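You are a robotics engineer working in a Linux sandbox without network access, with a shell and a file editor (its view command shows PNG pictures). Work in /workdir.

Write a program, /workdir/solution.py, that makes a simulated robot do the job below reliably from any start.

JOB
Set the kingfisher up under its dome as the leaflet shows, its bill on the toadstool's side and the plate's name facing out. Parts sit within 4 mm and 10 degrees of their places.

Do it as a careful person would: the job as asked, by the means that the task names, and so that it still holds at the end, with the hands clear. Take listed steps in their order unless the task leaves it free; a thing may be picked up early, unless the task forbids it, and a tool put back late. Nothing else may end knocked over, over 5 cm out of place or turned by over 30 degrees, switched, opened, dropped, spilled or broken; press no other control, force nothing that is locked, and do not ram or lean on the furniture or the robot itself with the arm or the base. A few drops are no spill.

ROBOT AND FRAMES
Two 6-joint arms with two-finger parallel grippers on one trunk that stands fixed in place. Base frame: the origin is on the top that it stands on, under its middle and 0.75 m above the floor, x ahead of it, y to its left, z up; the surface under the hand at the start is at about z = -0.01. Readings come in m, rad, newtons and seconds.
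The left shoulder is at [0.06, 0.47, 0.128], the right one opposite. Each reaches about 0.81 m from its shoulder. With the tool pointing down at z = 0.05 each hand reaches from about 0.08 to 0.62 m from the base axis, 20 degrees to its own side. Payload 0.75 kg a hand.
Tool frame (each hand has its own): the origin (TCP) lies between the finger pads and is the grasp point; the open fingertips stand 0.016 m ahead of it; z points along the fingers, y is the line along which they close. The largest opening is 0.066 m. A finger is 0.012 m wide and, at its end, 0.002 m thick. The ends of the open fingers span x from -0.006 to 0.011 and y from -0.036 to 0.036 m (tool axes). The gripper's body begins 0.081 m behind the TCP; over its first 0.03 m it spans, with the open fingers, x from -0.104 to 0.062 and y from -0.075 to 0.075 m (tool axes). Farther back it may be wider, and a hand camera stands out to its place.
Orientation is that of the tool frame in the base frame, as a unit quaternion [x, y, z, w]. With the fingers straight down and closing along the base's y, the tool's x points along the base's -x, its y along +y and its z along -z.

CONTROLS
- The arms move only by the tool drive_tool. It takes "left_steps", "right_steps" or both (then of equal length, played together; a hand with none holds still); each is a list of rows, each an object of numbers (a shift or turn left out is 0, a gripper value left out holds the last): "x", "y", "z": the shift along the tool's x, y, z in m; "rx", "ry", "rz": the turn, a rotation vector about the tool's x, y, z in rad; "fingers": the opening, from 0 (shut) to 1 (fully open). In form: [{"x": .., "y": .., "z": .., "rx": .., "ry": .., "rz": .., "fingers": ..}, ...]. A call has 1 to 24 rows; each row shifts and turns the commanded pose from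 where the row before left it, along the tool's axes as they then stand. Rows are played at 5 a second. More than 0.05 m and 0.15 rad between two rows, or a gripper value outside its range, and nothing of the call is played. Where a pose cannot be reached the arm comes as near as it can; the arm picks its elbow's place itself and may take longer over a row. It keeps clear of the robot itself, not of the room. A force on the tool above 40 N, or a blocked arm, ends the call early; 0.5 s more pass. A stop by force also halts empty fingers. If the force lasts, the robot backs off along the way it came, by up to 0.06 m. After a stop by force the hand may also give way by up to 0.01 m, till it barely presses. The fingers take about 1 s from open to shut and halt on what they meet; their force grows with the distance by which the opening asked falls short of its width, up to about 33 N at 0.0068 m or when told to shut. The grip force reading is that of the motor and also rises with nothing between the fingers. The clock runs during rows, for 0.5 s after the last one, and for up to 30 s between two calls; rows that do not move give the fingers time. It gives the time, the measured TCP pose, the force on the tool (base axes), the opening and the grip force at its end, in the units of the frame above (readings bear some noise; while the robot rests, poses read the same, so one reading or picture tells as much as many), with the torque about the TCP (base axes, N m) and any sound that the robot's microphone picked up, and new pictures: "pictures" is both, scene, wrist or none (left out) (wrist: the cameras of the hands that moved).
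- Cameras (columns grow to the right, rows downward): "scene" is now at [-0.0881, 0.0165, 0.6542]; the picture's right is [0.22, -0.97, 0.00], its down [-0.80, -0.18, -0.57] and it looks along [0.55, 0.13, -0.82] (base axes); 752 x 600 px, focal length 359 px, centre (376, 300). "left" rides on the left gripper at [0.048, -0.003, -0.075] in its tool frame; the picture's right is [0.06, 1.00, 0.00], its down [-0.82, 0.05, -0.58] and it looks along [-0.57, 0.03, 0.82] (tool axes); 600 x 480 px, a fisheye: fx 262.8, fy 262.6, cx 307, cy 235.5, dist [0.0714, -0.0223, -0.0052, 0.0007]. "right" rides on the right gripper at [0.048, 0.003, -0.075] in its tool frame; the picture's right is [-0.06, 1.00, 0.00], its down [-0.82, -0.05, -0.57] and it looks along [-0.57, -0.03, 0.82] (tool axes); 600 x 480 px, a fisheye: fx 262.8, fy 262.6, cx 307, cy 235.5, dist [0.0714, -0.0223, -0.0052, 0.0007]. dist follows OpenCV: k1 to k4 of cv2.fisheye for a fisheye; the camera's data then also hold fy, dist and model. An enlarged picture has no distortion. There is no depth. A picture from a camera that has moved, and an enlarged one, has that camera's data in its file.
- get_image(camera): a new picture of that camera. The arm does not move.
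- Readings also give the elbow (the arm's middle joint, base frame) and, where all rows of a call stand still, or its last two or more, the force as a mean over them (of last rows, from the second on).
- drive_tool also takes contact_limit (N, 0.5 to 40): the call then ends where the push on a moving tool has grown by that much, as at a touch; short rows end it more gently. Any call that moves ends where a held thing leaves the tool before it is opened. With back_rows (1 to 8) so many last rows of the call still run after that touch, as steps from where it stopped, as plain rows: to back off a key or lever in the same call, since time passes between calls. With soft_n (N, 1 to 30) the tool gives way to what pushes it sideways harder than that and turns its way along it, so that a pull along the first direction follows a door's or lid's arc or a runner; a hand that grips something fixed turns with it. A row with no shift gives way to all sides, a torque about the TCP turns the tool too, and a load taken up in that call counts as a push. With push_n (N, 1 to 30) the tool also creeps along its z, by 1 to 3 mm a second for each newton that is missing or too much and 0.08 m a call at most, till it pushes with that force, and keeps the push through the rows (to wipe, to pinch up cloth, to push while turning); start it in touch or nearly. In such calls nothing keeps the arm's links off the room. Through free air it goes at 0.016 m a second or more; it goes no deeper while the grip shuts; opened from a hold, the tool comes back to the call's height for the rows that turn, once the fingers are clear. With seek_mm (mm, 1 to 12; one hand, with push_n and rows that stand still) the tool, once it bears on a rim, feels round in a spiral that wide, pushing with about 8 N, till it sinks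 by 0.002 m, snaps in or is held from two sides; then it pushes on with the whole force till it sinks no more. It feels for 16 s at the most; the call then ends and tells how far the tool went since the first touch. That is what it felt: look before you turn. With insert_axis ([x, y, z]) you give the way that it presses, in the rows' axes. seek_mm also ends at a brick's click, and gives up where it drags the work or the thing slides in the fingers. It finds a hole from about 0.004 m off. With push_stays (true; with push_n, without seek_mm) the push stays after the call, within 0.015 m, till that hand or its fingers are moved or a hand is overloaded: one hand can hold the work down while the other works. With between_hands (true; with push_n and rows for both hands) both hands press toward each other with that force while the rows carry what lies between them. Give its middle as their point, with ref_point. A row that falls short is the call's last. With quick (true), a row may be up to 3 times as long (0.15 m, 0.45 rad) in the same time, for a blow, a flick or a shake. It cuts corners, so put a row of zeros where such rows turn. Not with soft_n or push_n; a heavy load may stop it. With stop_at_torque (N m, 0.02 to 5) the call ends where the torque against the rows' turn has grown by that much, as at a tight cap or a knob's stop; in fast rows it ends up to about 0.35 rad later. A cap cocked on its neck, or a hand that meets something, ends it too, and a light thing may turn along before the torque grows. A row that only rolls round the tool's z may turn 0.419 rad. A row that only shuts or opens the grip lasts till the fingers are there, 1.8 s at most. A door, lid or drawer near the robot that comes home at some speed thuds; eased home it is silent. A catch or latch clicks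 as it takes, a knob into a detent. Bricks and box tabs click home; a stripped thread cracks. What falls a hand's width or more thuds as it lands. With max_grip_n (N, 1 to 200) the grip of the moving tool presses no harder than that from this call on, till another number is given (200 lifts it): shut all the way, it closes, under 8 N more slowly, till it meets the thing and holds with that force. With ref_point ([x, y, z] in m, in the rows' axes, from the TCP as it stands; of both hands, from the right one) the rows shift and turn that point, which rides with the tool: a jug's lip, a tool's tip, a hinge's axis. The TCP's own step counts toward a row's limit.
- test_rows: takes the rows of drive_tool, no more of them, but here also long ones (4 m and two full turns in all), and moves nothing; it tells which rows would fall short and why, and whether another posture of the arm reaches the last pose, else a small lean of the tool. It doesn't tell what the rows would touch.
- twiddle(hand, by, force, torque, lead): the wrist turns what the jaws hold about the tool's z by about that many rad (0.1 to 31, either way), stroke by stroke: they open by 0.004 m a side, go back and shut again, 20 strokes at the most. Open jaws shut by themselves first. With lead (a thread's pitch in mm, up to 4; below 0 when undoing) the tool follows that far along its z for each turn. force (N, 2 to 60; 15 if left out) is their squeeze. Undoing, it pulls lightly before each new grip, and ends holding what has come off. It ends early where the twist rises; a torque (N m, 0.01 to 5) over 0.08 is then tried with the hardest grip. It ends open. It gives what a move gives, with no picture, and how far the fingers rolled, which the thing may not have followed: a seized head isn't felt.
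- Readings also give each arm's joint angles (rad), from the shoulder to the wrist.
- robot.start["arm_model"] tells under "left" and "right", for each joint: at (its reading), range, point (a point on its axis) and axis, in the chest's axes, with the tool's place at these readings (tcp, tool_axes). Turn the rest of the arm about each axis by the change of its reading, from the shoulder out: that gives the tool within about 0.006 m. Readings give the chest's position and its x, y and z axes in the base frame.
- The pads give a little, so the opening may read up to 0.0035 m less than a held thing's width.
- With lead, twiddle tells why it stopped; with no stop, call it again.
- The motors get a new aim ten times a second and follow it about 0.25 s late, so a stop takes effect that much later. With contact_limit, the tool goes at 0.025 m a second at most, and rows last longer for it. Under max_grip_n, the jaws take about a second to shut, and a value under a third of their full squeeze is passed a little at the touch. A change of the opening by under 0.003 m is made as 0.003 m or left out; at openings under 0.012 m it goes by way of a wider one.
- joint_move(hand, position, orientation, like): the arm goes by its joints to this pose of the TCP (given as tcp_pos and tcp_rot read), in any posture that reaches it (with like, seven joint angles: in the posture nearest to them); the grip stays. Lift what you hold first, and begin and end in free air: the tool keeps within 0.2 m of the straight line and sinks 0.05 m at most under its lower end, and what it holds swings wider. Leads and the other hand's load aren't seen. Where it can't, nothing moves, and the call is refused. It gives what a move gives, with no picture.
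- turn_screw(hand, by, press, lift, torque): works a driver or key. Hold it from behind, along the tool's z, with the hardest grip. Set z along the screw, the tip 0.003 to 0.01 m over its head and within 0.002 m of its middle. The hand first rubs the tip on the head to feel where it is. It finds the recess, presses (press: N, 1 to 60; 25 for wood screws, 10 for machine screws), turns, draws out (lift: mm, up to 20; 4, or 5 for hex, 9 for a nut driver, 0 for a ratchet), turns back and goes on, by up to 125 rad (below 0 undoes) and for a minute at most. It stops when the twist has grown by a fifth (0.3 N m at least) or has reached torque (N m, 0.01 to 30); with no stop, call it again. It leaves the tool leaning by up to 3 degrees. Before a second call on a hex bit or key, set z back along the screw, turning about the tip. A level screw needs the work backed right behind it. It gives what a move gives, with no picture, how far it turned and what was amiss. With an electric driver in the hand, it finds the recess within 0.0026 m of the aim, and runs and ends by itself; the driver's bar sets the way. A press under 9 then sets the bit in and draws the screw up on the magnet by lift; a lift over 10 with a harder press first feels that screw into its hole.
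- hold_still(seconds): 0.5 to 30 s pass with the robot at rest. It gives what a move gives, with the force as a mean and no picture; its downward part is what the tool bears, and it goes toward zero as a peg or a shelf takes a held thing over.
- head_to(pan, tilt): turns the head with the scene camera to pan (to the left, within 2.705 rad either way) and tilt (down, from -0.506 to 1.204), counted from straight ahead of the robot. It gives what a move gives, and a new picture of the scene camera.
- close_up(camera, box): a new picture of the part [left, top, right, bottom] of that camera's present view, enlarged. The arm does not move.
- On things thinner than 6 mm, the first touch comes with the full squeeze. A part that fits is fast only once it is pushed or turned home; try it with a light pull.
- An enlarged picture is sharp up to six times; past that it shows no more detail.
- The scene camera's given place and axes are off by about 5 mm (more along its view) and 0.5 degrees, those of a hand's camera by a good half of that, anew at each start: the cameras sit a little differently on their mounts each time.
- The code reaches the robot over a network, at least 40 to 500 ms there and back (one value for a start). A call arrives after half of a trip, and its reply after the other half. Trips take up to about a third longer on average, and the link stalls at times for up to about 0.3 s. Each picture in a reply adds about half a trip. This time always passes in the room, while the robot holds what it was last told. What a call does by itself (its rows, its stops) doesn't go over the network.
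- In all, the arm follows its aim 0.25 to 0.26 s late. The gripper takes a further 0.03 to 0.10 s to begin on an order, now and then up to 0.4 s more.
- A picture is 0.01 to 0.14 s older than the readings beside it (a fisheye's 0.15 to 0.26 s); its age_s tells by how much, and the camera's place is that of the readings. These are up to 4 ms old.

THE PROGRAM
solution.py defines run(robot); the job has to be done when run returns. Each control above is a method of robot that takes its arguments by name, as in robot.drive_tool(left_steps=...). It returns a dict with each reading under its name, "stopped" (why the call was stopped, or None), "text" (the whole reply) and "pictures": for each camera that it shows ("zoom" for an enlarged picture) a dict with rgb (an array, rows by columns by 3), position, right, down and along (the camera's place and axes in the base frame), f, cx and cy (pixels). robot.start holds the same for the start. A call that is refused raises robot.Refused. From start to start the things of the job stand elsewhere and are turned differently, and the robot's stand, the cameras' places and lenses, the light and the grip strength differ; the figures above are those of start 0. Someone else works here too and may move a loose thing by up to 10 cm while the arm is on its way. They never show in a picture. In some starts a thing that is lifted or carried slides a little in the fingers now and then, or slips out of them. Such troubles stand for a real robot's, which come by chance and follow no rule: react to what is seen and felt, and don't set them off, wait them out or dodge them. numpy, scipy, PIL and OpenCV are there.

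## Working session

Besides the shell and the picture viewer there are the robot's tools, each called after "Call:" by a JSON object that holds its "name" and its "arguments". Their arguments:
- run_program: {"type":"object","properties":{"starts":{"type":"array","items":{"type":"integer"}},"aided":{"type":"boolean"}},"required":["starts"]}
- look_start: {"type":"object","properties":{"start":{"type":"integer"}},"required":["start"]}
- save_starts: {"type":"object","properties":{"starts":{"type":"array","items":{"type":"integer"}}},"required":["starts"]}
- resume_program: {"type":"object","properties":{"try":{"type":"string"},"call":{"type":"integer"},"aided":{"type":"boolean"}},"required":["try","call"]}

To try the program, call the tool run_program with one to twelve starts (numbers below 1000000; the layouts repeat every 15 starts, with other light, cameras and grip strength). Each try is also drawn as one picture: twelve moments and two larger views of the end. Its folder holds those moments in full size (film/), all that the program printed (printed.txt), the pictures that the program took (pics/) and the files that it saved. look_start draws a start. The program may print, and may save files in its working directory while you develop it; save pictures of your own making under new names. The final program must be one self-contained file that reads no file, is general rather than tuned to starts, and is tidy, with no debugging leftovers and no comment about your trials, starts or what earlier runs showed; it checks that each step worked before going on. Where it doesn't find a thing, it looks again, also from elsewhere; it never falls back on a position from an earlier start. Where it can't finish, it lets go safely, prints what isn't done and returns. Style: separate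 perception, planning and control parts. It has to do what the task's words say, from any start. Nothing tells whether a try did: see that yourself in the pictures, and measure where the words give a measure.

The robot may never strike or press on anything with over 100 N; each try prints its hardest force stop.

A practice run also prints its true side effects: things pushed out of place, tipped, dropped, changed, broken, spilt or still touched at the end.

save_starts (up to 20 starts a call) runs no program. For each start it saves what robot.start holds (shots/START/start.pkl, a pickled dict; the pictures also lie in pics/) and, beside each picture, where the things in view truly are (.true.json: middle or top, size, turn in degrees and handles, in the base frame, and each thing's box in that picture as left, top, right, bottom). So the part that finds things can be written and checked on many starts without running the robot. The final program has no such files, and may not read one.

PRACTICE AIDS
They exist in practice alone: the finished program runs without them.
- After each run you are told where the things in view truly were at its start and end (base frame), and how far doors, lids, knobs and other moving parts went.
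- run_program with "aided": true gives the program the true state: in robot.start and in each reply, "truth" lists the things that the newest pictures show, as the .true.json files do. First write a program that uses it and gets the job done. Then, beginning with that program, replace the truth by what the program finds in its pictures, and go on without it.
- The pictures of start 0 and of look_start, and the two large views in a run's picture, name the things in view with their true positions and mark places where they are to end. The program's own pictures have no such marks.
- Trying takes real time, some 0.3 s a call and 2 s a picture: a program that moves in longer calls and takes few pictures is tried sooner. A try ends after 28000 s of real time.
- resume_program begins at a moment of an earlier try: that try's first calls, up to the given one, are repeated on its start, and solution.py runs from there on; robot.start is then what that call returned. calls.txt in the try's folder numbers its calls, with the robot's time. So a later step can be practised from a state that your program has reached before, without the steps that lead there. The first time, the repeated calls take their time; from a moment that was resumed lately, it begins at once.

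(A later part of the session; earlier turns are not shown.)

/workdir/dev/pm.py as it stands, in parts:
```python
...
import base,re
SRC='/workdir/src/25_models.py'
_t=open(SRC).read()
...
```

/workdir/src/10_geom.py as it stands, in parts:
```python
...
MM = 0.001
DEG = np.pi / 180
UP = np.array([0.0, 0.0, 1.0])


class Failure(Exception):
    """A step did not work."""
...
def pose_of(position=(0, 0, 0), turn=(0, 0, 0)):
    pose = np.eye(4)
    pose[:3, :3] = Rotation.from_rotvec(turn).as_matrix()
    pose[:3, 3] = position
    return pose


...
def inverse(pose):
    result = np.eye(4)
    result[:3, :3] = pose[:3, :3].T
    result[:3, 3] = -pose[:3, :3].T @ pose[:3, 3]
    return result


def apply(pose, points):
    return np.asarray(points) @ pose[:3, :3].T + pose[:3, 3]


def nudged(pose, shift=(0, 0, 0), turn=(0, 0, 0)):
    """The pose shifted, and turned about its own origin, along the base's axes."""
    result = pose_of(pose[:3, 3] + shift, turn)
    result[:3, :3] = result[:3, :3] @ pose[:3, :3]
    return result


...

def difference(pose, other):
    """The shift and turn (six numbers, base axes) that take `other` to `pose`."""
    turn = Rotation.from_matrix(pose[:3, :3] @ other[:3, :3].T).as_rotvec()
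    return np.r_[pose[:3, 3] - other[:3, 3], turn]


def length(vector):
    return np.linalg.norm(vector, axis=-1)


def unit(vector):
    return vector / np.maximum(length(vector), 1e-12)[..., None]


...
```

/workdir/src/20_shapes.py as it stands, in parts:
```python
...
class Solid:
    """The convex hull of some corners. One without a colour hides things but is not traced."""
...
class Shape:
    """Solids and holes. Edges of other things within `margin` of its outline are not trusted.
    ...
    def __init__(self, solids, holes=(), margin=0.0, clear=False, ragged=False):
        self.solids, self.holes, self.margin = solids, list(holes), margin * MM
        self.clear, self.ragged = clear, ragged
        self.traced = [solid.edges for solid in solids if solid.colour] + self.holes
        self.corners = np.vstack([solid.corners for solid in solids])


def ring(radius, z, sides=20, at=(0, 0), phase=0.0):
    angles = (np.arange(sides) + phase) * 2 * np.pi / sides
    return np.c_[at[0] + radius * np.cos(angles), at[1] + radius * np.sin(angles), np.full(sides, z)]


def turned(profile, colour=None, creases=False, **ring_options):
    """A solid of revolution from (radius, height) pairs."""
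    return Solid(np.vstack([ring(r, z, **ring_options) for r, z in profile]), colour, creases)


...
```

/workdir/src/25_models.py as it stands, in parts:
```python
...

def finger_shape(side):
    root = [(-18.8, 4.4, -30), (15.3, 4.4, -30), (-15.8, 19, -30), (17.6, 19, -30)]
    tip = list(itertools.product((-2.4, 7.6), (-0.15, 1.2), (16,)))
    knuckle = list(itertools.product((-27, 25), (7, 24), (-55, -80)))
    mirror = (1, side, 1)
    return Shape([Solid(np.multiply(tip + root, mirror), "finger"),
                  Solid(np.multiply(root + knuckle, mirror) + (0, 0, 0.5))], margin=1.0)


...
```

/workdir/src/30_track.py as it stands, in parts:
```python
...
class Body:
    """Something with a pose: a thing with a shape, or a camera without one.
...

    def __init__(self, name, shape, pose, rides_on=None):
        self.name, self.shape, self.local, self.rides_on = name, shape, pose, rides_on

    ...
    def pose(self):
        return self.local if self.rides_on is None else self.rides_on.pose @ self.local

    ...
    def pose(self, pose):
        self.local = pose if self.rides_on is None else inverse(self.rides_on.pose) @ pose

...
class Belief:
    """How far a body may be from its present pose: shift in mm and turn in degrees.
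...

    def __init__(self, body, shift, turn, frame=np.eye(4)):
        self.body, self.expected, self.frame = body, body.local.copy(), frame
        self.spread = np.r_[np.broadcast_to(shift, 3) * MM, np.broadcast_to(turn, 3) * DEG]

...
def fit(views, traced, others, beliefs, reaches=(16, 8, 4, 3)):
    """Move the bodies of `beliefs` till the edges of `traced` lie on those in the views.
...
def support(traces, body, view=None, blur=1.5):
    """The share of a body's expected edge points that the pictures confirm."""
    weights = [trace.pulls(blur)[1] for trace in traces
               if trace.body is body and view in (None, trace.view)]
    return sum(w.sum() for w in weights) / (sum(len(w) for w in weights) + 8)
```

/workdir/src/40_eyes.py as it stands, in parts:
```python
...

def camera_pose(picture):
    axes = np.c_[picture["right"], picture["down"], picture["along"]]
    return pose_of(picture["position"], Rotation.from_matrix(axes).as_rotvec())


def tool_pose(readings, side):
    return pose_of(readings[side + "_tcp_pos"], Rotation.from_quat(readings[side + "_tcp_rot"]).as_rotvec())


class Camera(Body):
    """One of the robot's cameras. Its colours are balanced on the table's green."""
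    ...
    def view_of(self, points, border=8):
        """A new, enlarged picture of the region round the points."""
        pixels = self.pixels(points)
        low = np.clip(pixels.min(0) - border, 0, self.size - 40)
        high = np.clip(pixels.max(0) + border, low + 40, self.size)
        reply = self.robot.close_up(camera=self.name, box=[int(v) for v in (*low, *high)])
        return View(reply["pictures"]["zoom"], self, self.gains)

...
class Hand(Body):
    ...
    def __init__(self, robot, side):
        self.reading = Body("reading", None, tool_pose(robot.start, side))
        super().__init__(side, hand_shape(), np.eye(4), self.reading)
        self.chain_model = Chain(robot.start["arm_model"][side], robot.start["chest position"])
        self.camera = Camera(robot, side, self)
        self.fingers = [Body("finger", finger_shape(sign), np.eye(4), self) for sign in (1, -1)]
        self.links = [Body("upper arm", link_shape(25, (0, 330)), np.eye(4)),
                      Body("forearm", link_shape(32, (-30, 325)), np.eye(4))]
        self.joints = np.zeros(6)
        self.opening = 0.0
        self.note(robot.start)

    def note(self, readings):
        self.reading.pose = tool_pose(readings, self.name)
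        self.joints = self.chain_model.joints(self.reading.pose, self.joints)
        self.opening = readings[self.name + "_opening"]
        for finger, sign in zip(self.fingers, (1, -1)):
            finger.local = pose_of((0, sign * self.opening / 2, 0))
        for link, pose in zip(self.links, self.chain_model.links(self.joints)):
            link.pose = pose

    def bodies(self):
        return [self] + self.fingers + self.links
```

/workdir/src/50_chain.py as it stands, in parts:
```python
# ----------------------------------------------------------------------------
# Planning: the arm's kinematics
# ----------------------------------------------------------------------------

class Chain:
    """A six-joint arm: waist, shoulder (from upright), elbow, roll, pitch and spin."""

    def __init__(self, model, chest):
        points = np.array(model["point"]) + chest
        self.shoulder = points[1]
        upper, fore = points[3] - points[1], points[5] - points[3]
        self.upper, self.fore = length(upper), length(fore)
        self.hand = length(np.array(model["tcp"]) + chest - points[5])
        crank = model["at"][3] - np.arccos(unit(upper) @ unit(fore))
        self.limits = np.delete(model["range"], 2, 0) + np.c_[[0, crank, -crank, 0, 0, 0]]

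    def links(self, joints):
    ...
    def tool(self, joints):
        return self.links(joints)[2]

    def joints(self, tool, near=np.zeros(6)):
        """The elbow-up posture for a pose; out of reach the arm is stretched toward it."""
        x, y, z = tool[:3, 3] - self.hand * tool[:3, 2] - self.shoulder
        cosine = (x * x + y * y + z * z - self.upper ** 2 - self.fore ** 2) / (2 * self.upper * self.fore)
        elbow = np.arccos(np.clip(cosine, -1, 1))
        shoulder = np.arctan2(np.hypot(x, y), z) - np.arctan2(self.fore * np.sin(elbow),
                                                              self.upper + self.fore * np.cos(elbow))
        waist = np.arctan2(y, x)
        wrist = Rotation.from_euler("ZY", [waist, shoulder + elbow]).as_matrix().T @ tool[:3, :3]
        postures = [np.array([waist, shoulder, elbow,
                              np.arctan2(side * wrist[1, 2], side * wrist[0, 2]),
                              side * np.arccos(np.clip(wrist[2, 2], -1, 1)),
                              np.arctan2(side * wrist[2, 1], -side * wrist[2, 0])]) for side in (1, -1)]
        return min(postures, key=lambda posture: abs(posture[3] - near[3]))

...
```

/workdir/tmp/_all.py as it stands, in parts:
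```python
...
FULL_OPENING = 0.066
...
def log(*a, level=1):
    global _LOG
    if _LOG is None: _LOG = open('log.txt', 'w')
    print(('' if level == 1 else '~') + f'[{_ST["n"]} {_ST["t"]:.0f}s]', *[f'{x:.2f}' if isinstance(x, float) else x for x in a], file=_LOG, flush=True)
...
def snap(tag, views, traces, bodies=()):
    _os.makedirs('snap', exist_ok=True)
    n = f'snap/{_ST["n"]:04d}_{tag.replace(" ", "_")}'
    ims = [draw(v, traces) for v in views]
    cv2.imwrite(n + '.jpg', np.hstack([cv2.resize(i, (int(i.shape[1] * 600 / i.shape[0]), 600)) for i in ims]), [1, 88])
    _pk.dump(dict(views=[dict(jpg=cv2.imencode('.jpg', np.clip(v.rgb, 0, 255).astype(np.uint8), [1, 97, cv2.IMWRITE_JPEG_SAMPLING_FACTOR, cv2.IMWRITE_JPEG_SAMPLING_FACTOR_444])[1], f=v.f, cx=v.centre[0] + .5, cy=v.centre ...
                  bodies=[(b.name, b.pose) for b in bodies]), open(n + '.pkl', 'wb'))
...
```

```bash
cd /workdir && python3 - <<'E'
import re
def sub(f,a,b,n=1):
    s=open(f).read();assert a in s,(f,a);open(f,'w').write(s.replace(a,b) if n==0 else s.replace(a,b,n))
# chain
sub('src/50_chain.py','''        self.limits = np.delete(model["range"], 2, 0) + np.c_[[0, crank, -crank, 0, 0, 0]]
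''','''        mirror = np.sign(model["axis"][0][2])
        self.signs = np.array([mirror, 1, 1, mirror, 1, mirror])
        self.zero = np.array([0, crank, -crank, 0, 0, 0])
        self.limits = np.delete(model["range"], 2, 0) + self.zero[:, None]
''')
s=open('src/50_chain.py').read()
a=s.index('    def joints(self');
s=s[:a]+'''    def joints_read(self, angles, position):
        """The posture from the motors' rounded angles, refined by the finer reading of the TCP."""
        joints = np.delete(angles, 2) * self.signs + self.zero
        here = self.tool(joints)[:3, 3]
        slopes = np.array([self.tool(joints + 1e-4 * axis)[:3, 3] - here for axis in np.eye(6)]) / 1e-4
        return joints + np.linalg.pinv(slopes.T, 0.05) @ (position - here)

    def joints(self, tool):
        """The elbow-up, wrist-down posture for a pose; out of reach the arm is stretched toward it."""
        x, y, z = tool[:3, 3] - self.hand * tool[:3, 2] - self.shoulder
        cosine = (x * x + y * y + z * z - self.upper ** 2 - self.fore ** 2) / (2 * self.upper * self.fore)
        elbow = np.arccos(np.clip(cosine, -1, 1))
        shoulder = np.arctan2(np.hypot(x, y), z) - np.arctan2(self.fore * np.sin(elbow),
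                                                              self.upper + self.fore * np.cos(elbow))
        waist = np.arctan2(y, x)
        wrist = Rotation.from_euler("ZY", [waist, shoulder + elbow]).as_matrix().T @ tool[:3, :3]
        return np.array([waist, shoulder, elbow, np.arctan2(wrist[1, 2], wrist[0, 2]),
                         np.arccos(np.clip(wrist[2, 2], -1, 1)), np.arctan2(wrist[2, 1], -wrist[2, 0])])

    def ease(self, joints):
        """How far (rad) a posture is from the joints' ends, a stretched arm and a straight wrist."""
        return min((joints - self.limits[:, 0]).min(), (self.limits[:, 1] - joints).min(),
                   (joints[2] - 0.3) / 2, (joints[4] - 0.1) / 2)

    def between(self, start, end, stride):
        """Postures after `start` up to `end`, about a stride of the tool apart."""
        tools = [self.tool(joints) for joints in np.linspace(start, end, 7)]
        longest = max(extent(difference(after, before)) for before, after in zip(tools, tools[1:]))
        return list(np.linspace(start, end, int(6 * longest / stride) + 2)[1:])


'''
open('src/50_chain.py','w').write(s)
sub('src/10_geom.py','''def unit(vector):''','''def extent(move):
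    """One size for a shift and turn, in which a radian counts as 0.3 m."""
    return max(length(move[:3]), 0.3 * length(move[3:]))


def unit(vector):''')
sub('src/10_geom.py','''def difference(pose''','''def backed(pose, distance):
    return pose @ pose_of(-UP * distance)


def difference(pose''')
# hand
sub('src/40_eyes.py','''def tool_pose(readings, side):
    return pose_of(readings[side + "_tcp_pos"], Rotation.from_quat(readings[side + "_tcp_rot"]).as_rotvec())


''','')
sub('src/40_eyes.py','Body("reading", None, tool_pose(robot.start, side))','Body("reading", None)')
sub('src/40_eyes.py','''        self.reading.pose = tool_pose(readings, self.name)
        self.joints = self.chain_model.joints(self.reading.pose, self.joints)
''','''        self.joints = self.kinematics.joints_read(readings[self.name + "_joint angles"],
                                                  readings[self.name + "_tcp_pos"])
        self.reading.pose = self.kinematics.tool(self.joints)
''')
sub('src/40_eyes.py','chain_model','kinematics',0)
sub('src/40_eyes.py','Chain(','Kinematics(');sub('src/50_chain.py','class Chain','class Kinematics')
sub('src/30_track.py','def __init__(self, name, shape, pose, rides_on=None):','def __init__(self, name, shape, pose=IDENTITY, rides_on=None):')
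sub('src/30_track.py','frame=np.eye(4)','frame=IDENTITY')
sub('src/10_geom.py','UP = np.array([0.0, 0.0, 1.0])\n','UP = np.array([0.0, 0.0, 1.0])\nIDENTITY = np.eye(4)\n')
sub('src/20_shapes.py','''        self.corners = np.vstack([solid.corners for solid in solids])
''','''        self.corners = np.vstack([solid.corners for solid in solids])
        self.centre = (self.corners.min(0) + self.corners.max(0)) / 2
        self.radius = length(self.corners - self.centre).max()
        points = np.vstack([self.corners] + [solid.edges.points for solid in solids])
        cells = np.round(points * 10 / self.radius)
        self.skin = points[np.unique(cells, axis=0, return_index=True)[1]]
''')
sub('src/25_models.py','''def finger_shape(side):''','''def mast_shape(head):
    """The robot's turret and the mast up to its head."""
    mast = np.vstack([ring(35, 0, 8), ring(35, head[2] / MM, 8, at=head[:2] / MM)])
    return Shape([turned([(72, -10), (72, 85)]), turned([(45, 85), (45, 160)]), Solid(mast)], clear=True)


def finger_shape(side):''')
E
cat > src/60_arm.py <<'E'
# ----------------------------------------------------------------------------
# Control: moving a soft arm exactly
# ----------------------------------------------------------------------------

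class Arm:
    """Drives one hand. Each joint's command leads it by what its friction and load take."""

    def __init__(self, robot, hand):
        self.robot, self.hand, self.kinematics = robot, hand, hand.kinematics
        self.command = hand.reading.pose
        self.trim = np.zeros((2, 6))

    def jump(self, pose):
        """Go to a pose in free air by the joints, after which the command is known exactly."""
        reply = self.robot.joint_move(hand=self.hand.name, position=pose[:3, 3].tolist(),
                                      orientation=Rotation.from_matrix(pose[:3, :3]).as_quat().tolist())
        self.command = pose
        self._note(reply)

    def follow(self, postures, stride, opening=None):
        """Go through postures, joint by joint."""
        path = [self.hand.joints]
        for posture in postures:
            path += self.kinematics.between(path[-1], posture, stride)
        self._play([posture + self._friction(posture)[0] + self.trim.mean(0) for posture in path[1:]],
                   opening, rests=2)

    def move(self, pose, stride=6 * MM, free=True):
        """Go straight to a true pose of the hand; in free air, learn from where the joints stop."""
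        postures = self.hand.line_to(pose, stride)
        if min(map(self.kinematics.ease, postures)) < -0.03:
            raise Failure("the place is out of reach")
        at, way, commands = self.hand.joints, np.zeros(6), []
        lead = self.kinematics.joints(self.command) - at - self._friction(at)[0]
        for posture in postures:
            middle, half = self._friction(posture)
            moves = abs(posture - at) > 0.001
            way = np.where(moves, np.sign(posture - at), way)
            lead = np.where(moves, way * half + np.where(way > 0, *self.trim), lead)
            at = np.where(moves, posture, at)
            commands.append(at + middle + lead)
        self._play(commands)
        log("    move", (at - self.hand.joints) * 1000, way, self.trim.ravel() * 1000, level=2)  # DEV
        if free:
            gains = abs(way) * (0.55 + 0.15 * np.outer((1, -1), way))
            self.trim = np.clip(self.trim + gains * (at - self.hand.joints), -0.04, 0.04)

    def settle(self, pose, point, within, stride=6 * MM):
        """Move, and correct till a point of the tool frame is where it should be."""
        for _ in range(5):
            self.move(pose, stride)
            miss = apply(self.hand.pose, point) - apply(pose, point)
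            log("    settle", miss / MM, difference(self.hand.pose, pose)[3:] / DEG, level=2)  # DEV
            if length(miss * (1, 1, 0.5)) < within:
                break

    def open(self, opening):
        self._play([], opening, rests=4)

    def grip(self, force):
        self._play([], 0.0, rests=7, max_grip_n=force)

    def _friction(self, joints):
        """The middle and the half width (rad) of the band in which a command moves no joint."""
        reach = (self.kinematics.upper * np.sin(joints[1])
                 + self.kinematics.fore * np.sin(joints[1] + joints[2]))
        return (np.array([0, 6 - 66 * reach, -5, 0, -2, 0]) / 1000,
                np.array([2.8, 6 + 33 * reach, 8.5, 2, 4, 2]) / 1000)

    def _play(self, commands, opening=None, rests=1, **options):
        """Send commanded postures as rows, then let the arm come to rest."""
        path = [self.kinematics.joints(self.command)]
        for posture in commands:
            path += self.kinematics.between(path[-1], posture, 0.04)
        poses = [self.command] + [self.kinematics.tool(posture) for posture in path[1:]]
        poses += poses[-1:] * rests
        rows = [dict(zip(("x", "y", "z", "rx", "ry", "rz"),
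                         difference(inverse(before) @ after, IDENTITY).tolist()))
                for before, after in zip(poses, poses[1:])]
        if opening is not None:
            rows[0]["fingers"] = float(min(opening / FULL_OPENING, 1))
        self.command = poses[-1]
        for first in range(0, len(rows), 24):
            self._note(self.robot.drive_tool(**{self.hand.name + "_steps": rows[first:first + 24]}, **options))

    def _note(self, reply):
        self.hand.note(reply)
        self.hand.force = np.array(reply[self.hand.name + "_contact_force"])  # DEV
        if reply["stopped"]:
            self.command = self.kinematics.tool(self.hand.joints + self._friction(self.hand.joints)[0])
            raise Failure("the arm was stopped: " + reply["stopped"])


E
python3 - <<'E'
f='/workdir/src/40_eyes.py'
s=open(f).read()
s=s[:s.index('    def bodies(self):')]+'''    def bodies(self):
        return [self] + self.fingers + self.links

    def posture_for(self, pose):
        """The joint readings at which the hand truly has this pose."""
        return self.kinematics.joints(pose @ inverse(self.local))

    def pose_at(self, posture):
        return self.kinematics.tool(posture) @ self.local

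    def line_to(self, pose, stride, start=None):
        """Postures along the straight way to a true pose."""
        start = self.pose if start is None else start
        way = difference(pose, start)
        shares = np.linspace(0, 1, int(extent(way) / stride) + 3)[1:]
        return [self.posture_for(nudged(start, way[:3] * share, way[3:] * share)) for share in shares]

    def calibrate(self):
        """Find how the camera sits on its mount from where it sees the fingers."""
        view = self.camera.view_of(apply(self.pose, np.array([(0, -45, 25), (0, 45, 25), (0, 0, -30)]) * MM))
        traces = fit([view], self.fingers, [], [Belief(self.camera, 3, 0.2)], (40, 20, 10, 5, 3))
        self.calibrated = min(support(traces, finger) for finger in self.fingers) > 0.45
        log("fingers", [round(support(traces, f), 2) for f in self.fingers], self.camera.local[:3, 3] / MM)  # DEV
        snap("fingers", [view], traces)  # DEV


'''
s=s.replace("        self.opening = 0.0\n","        self.opening = 0.0\n        self.calibrated = False\n")
s=s.replace('def camera_pose(','FULL_OPENING = 66 * MM\nPAD = np.array([2.5, 0, 9]) * MM\n\n\ndef camera_pose(',1)
open(f,'w').write(s)
E
grep -n "corr" runs/006_start0/log.txt | cut -c1-220 | head -30
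```

```text
5:[10 10s] stump hover sup [74.5 84.5 58.7 59.6] part [-74.6  -0.9   0.7  -1.4   0.5   0.5] inhand [-1.9  3.8 48.2 -0.3  1.4 -1.7] corr [ 2.  -2.8  3.2  0.9 -0.1  0.7] open 54.00 [-1.0, 0.5, 4.5]
10:[16 16s] stump near sup [73.3 84.5 53.9 53.7] part [-74.5  -0.9   0.6  -1.7   0.4   0.3] inhand [-1.8  0.2 19.6  0.3 -0.1  0.5] corr [ 2.2 -2.   3.6  0.9  0.2  0.4] open 54.00 [5.8, -5.4, -1.5]
15:[22 23s] stump at sup [69.5 84.6 56.  44.4] part [-74.7  -0.8   0.7  -1.6   1.5   0.4] inhand [-0.5 -0.   0.5 -0.3  0.5  0. ] corr [ 2.4 -1.3  3.6  0.6  0.7  0.1] open 54.00 [4.3, -5.8, -0.6]
17:[26 28s] stump grip sup [73.5 84.5 55.9 37.4] part [-74.7  -1.1   0.8  -1.3   1.4   0.5] inhand [ 1.1 -0.1  0.  -0.   0.  -0.3] corr [ 2.7 -1.5  3.4  0.5  0.3  0.1] open 28.60 [-3.2, 5.0, 0.0]
18:[29 30s] stump lift8 sup [80.3 84.1 56.6 30.1] part [-75.8  -2.5   9.6  -0.    1.4  -0.3] inhand [ 1.2 -0.1 -0.3 -0.5  0.3 -0.2] corr [ 4.8 -2.9  2.1 -0.  -1.2  0.9] open 28.60 [0.2, -2.1, -7.1]
19:[32 34s] stump lift30 sup [84.  84.1 54.4 23.3] part [-75.8  -1.4  30.5   0.5   1.    0.4] inhand [ 1.3 -0.1 -0.3 -0.9  0.3 -0.2] corr [ 6.3 -3.4  2.2 -0.1 -2.4  1.1] open 28.60 [0.2, -2.5, -6.7]
20:[37 42s] stump over sup [84.9 82.6 66.  61.6] part [ 3.7  5.5 48.1 -2.7  0.4 -0.3] inhand [ 1.2 -0.1 -0.1 -0.3  0.2 -0. ] corr [ 3.6  2.4  4.   1.2 -0.1  1.2] open 28.60 [0.9, -0.9, 4.1]
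25:[43 50s] stump h27 sup [83.9 81.6 57.8 57.3] part [ 4.3  1.5 26.4 -0.   0.4  0.5] inhand [ 1.  -0.2  0.3 -0.4  0.3  0.1] corr [ 4.1  3.   4.   1.3 -0.   0.9] open 28.60 [2.5, -2.3, -4.5]
30:[49 56s] stump h19 sup [86.  81.1 59.8 56.9] part [ 6.5  0.3 19.  -0.  -0.1  0.2] inhand [ 0.9 -0.1  0.7 -0.3  0.2 -0.2] corr [4.2 3.4 4.  1.3 0.  0.8] open 28.60 [4.5, -7.8, -2.1]
35:[55 62s] stump h17 sup [85.5 80.7 60.7 56.3] part [ 6.4  0.2 16.8 -0.2 -0.1  0. ] inhand [ 1.1 -0.   0.4 -0.   0.2 -0.3] corr [ 4.3  3.7  4.2  1.3 -0.   0.9] open 28.60 [-6.5, 7.4, -1.4]
37:[58 64s] stump h11 sup [85.6 81.1 66.3 51.8] part [ 5.7 -0.9 11.5 -1.4  1.1 -0.9] inhand [ 0.8 -0.1  0.   0.3  2.1  0.7] corr [ 4.3  3.8  4.2  1.4 -0.1  0.6] open 28.60 [-0.8, -1.1, 3.2]
39:[61 67s] stump h7 sup [86.1 80.3 71.  61.8] part [ 5.5 -0.7  6.5 -0.2  1.   0.8] inhand [ 0.8 -0.2 -0.2 -0.3  2.5  0.1] corr [ 4.4  4.1  4.1  1.3 -0.   0.6] open 28.60 [6.0, -9.2, -1.5]
41:[64 69s] stump h0 sup [86.5 80.2 71.6 66.6] part [ 5.9 -0.7  0.5 -0.5  1.7 -0.4] inhand [ 0.4 -0.2  0.2 -0.6  4.1  0.7] corr [4.5 4.  4.  1.2 0.2 0.7] open 28.60 [5.4, -9.1, -0.5]
43:[67 72s] stump h-1 sup [86.7 80.5 71.  62.4] part [ 6.1 -1.1  0.8 -1.4  0.  -1.3] inhand [ 0.3 -0.3 -0.1  0.4  5.2  1.8] corr [4.2 4.4 3.6 1.1 0.  0.6] open 28.60 [3.3, -6.2, 1.7]
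44:[70 74s] stump open sup [87.1 80.5 73.7 65. ] part [ 5.9 -0.8  0.1 -0.6  0.8 -0.8] inhand [ 1.5 -2.3 -0.1 -0.7  5.7  1.3] corr [ 4.5  4.7  3.5  1.1 -0.   0.7] open 40.50 [6.9, -8.0, -0.7]
45:[73 77s] stump back sup [81.6 81.8 71.7 66.8] part [ 5.9 -0.5 -0.3 -0.6  0.7 -1.2] inhand [ 1.1 -1.2 44.2 -0.7  5.8  1.6] corr [ 4.2  3.7  3.5  1.4 -0.1  0.8] open 40.50 [-0.5, -0.5, -5.4]
46:[78 86s] bulrush hover sup [88.8 89.3 83.1 83.5] part [-59.9   0.    0.3  -0.    0.2  -2.3] inhand [ 1.9 -0.8 53.7  2.3  1.4  1.9] corr [ 2.4  2.7 -0.3 -0.1 -1.5  1.1] open 36.50 [0.3, 0.4, 4.0]
51:[84 93s] bulrush near sup [88.6 89.3 85.6 82.2] part [-59.9   0.1   0.3   0.    0.1  -2.8] inhand [ 0.1 -1.7 20.   0.4 -0.2  0.6] corr [ 3.   3.7 -0.5 -0.2 -1.4  0.8] open 36.50 [7.9, -2.0, -1.4]
56:[90 99s] bulrush at sup [88.3 89.3 83.9 80.9] part [-59.9   0.1   0.4   0.   -0.1  -2.2] inhand [-0.4 -1.9 -0.9  0.  -0.3 -1.1] corr [ 3.1  4.9 -0.3 -0.1 -1.4  0.7] open 36.50 [2.8, 0.4, -5.2]
59:[95 105s] bulrush grip sup [88.2 89.3 82.3 82. ] part [-59.4   0.1   0.7   0.1   0.4  -1.2] inhand [-0.5 -0.1  0.2 -0.9  0.1 -0.9] corr [ 3.   4.7 -0.  -0.2 -1.3  0.7] open 12.20 [2.7, 0.5, -0.3]
60:[98 108s] bulrush lift8 sup [88.2 89.2 81.7 82.8] part [-59.3   0.    6.5  -0.    0.3  -1.4] inhand [-0.5 -0.1  0.2 -0.9  0.1 -0.9] corr [ 2.9  4.6 -0.2 -0.1 -1.3  0.8] open 12.20 [2.7, -1.4, -7.1]
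61:[101 111s] bulrush lift30 sup [87.9 88.9 82.5 81.9] part [-60.2   1.1  31.7   0.    0.6  -1.5] inhand [-0.5 -0.1  0.2 -1.   0.1 -1.3] corr [ 2.7  3.6 -0.3  0.1 -1.4  1. ] open 12.20 [0.8, -0.2, -6.1]
62:[106 120s] bulrush over sup [85.1 85.3 77.  75.4] part [25.  33.3 46.3 -1.9 -0.3  0.4] inhand [-0.3 -0.1  0.1 -1.3 -0.2 -1.9] corr [4.6 5.5 3.4 1.1 0.4 0.9] open 12.20 [0.7, -0.7, 3.6]
67:[112 126s] bulrush h27 sup [84.5 84.  76.3 70.8] part [24.3 36.  25.8 -0.2  0.2  0.7] inhand [-0.4 -0.1  0.2 -1.4 -0.1 -2.2] corr [4.8 6.2 3.8 1.  0.4 0.7] open 12.20 [1.9, -1.8, -3.8]
72:[118 133s] bulrush h19 sup [84.8 84.3 74.9 66.8] part [26.5 35.5 19.8  0.   0.   0.5] inhand [-0.4 -0.1  0.2 -1.6 -0.2 -2.6] corr [5.  6.  3.5 0.9 0.4 0.7] open 12.20 [-0.4, -0.7, -4.1]
77:[124 138s] bulrush h17 sup [84.  84.  74.2 66.2] part [25.4 37.1 17.  -0.1 -0.   0.7] inhand [-0.5 -0.1  0.4 -1.8 -0.  -3.3] corr [5.1 6.2 3.8 0.8 0.3 0.7] open 12.20 [-3.4, 5.6, -0.6]
79:[127 141s] bulrush h11 sup [84.  82.8 67.5 58. ] part [26.  36.1 10.5 -0.1 -0.1 -0.2] inhand [-0.7  0.   0.7 -1.4  0.1 -3.5] corr [5.1 6.6 3.3 0.8 0.3 0.7] open 12.20 [0.9, -0.6, 4.8]
81:[130 143s] bulrush h7 sup [83.9 83.4 69.6 61.5] part [25.6 36.4  6.   0.3 -0.3  0.7] inhand [-0.5 -0.   0.3 -1.6 -0.2 -3.8] corr [5.2 6.6 3.6 0.9 0.2 0.7] open 12.20 [1.4, -2.0, 4.1]
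83:[133 146s] bulrush h0 sup [84.2 83.2 70.1 56.8] part [25.9 36.   0.1  0.3  0.1  0.3] inhand [-0.4 -0.1  0.3 -2.  -0.4 -4. ] corr [5.2 6.5 3.8 0.8 0.3 0.7] open 12.20 [-0.3, -1.5, 5.1]
85:[136 148s] bulrush h-1 sup [84.8 82.8 66.5 55.3] part [26.1 36.1  0.1 -0.2  0.1  0.2] inhand [-0.5 -0.1  0.2 -2.4  0.2 -4.4] corr [5.2 6.4 3.2 0.7 0.2 0.6] open 12.20 [-2.3, 1.5, 7.5]
```

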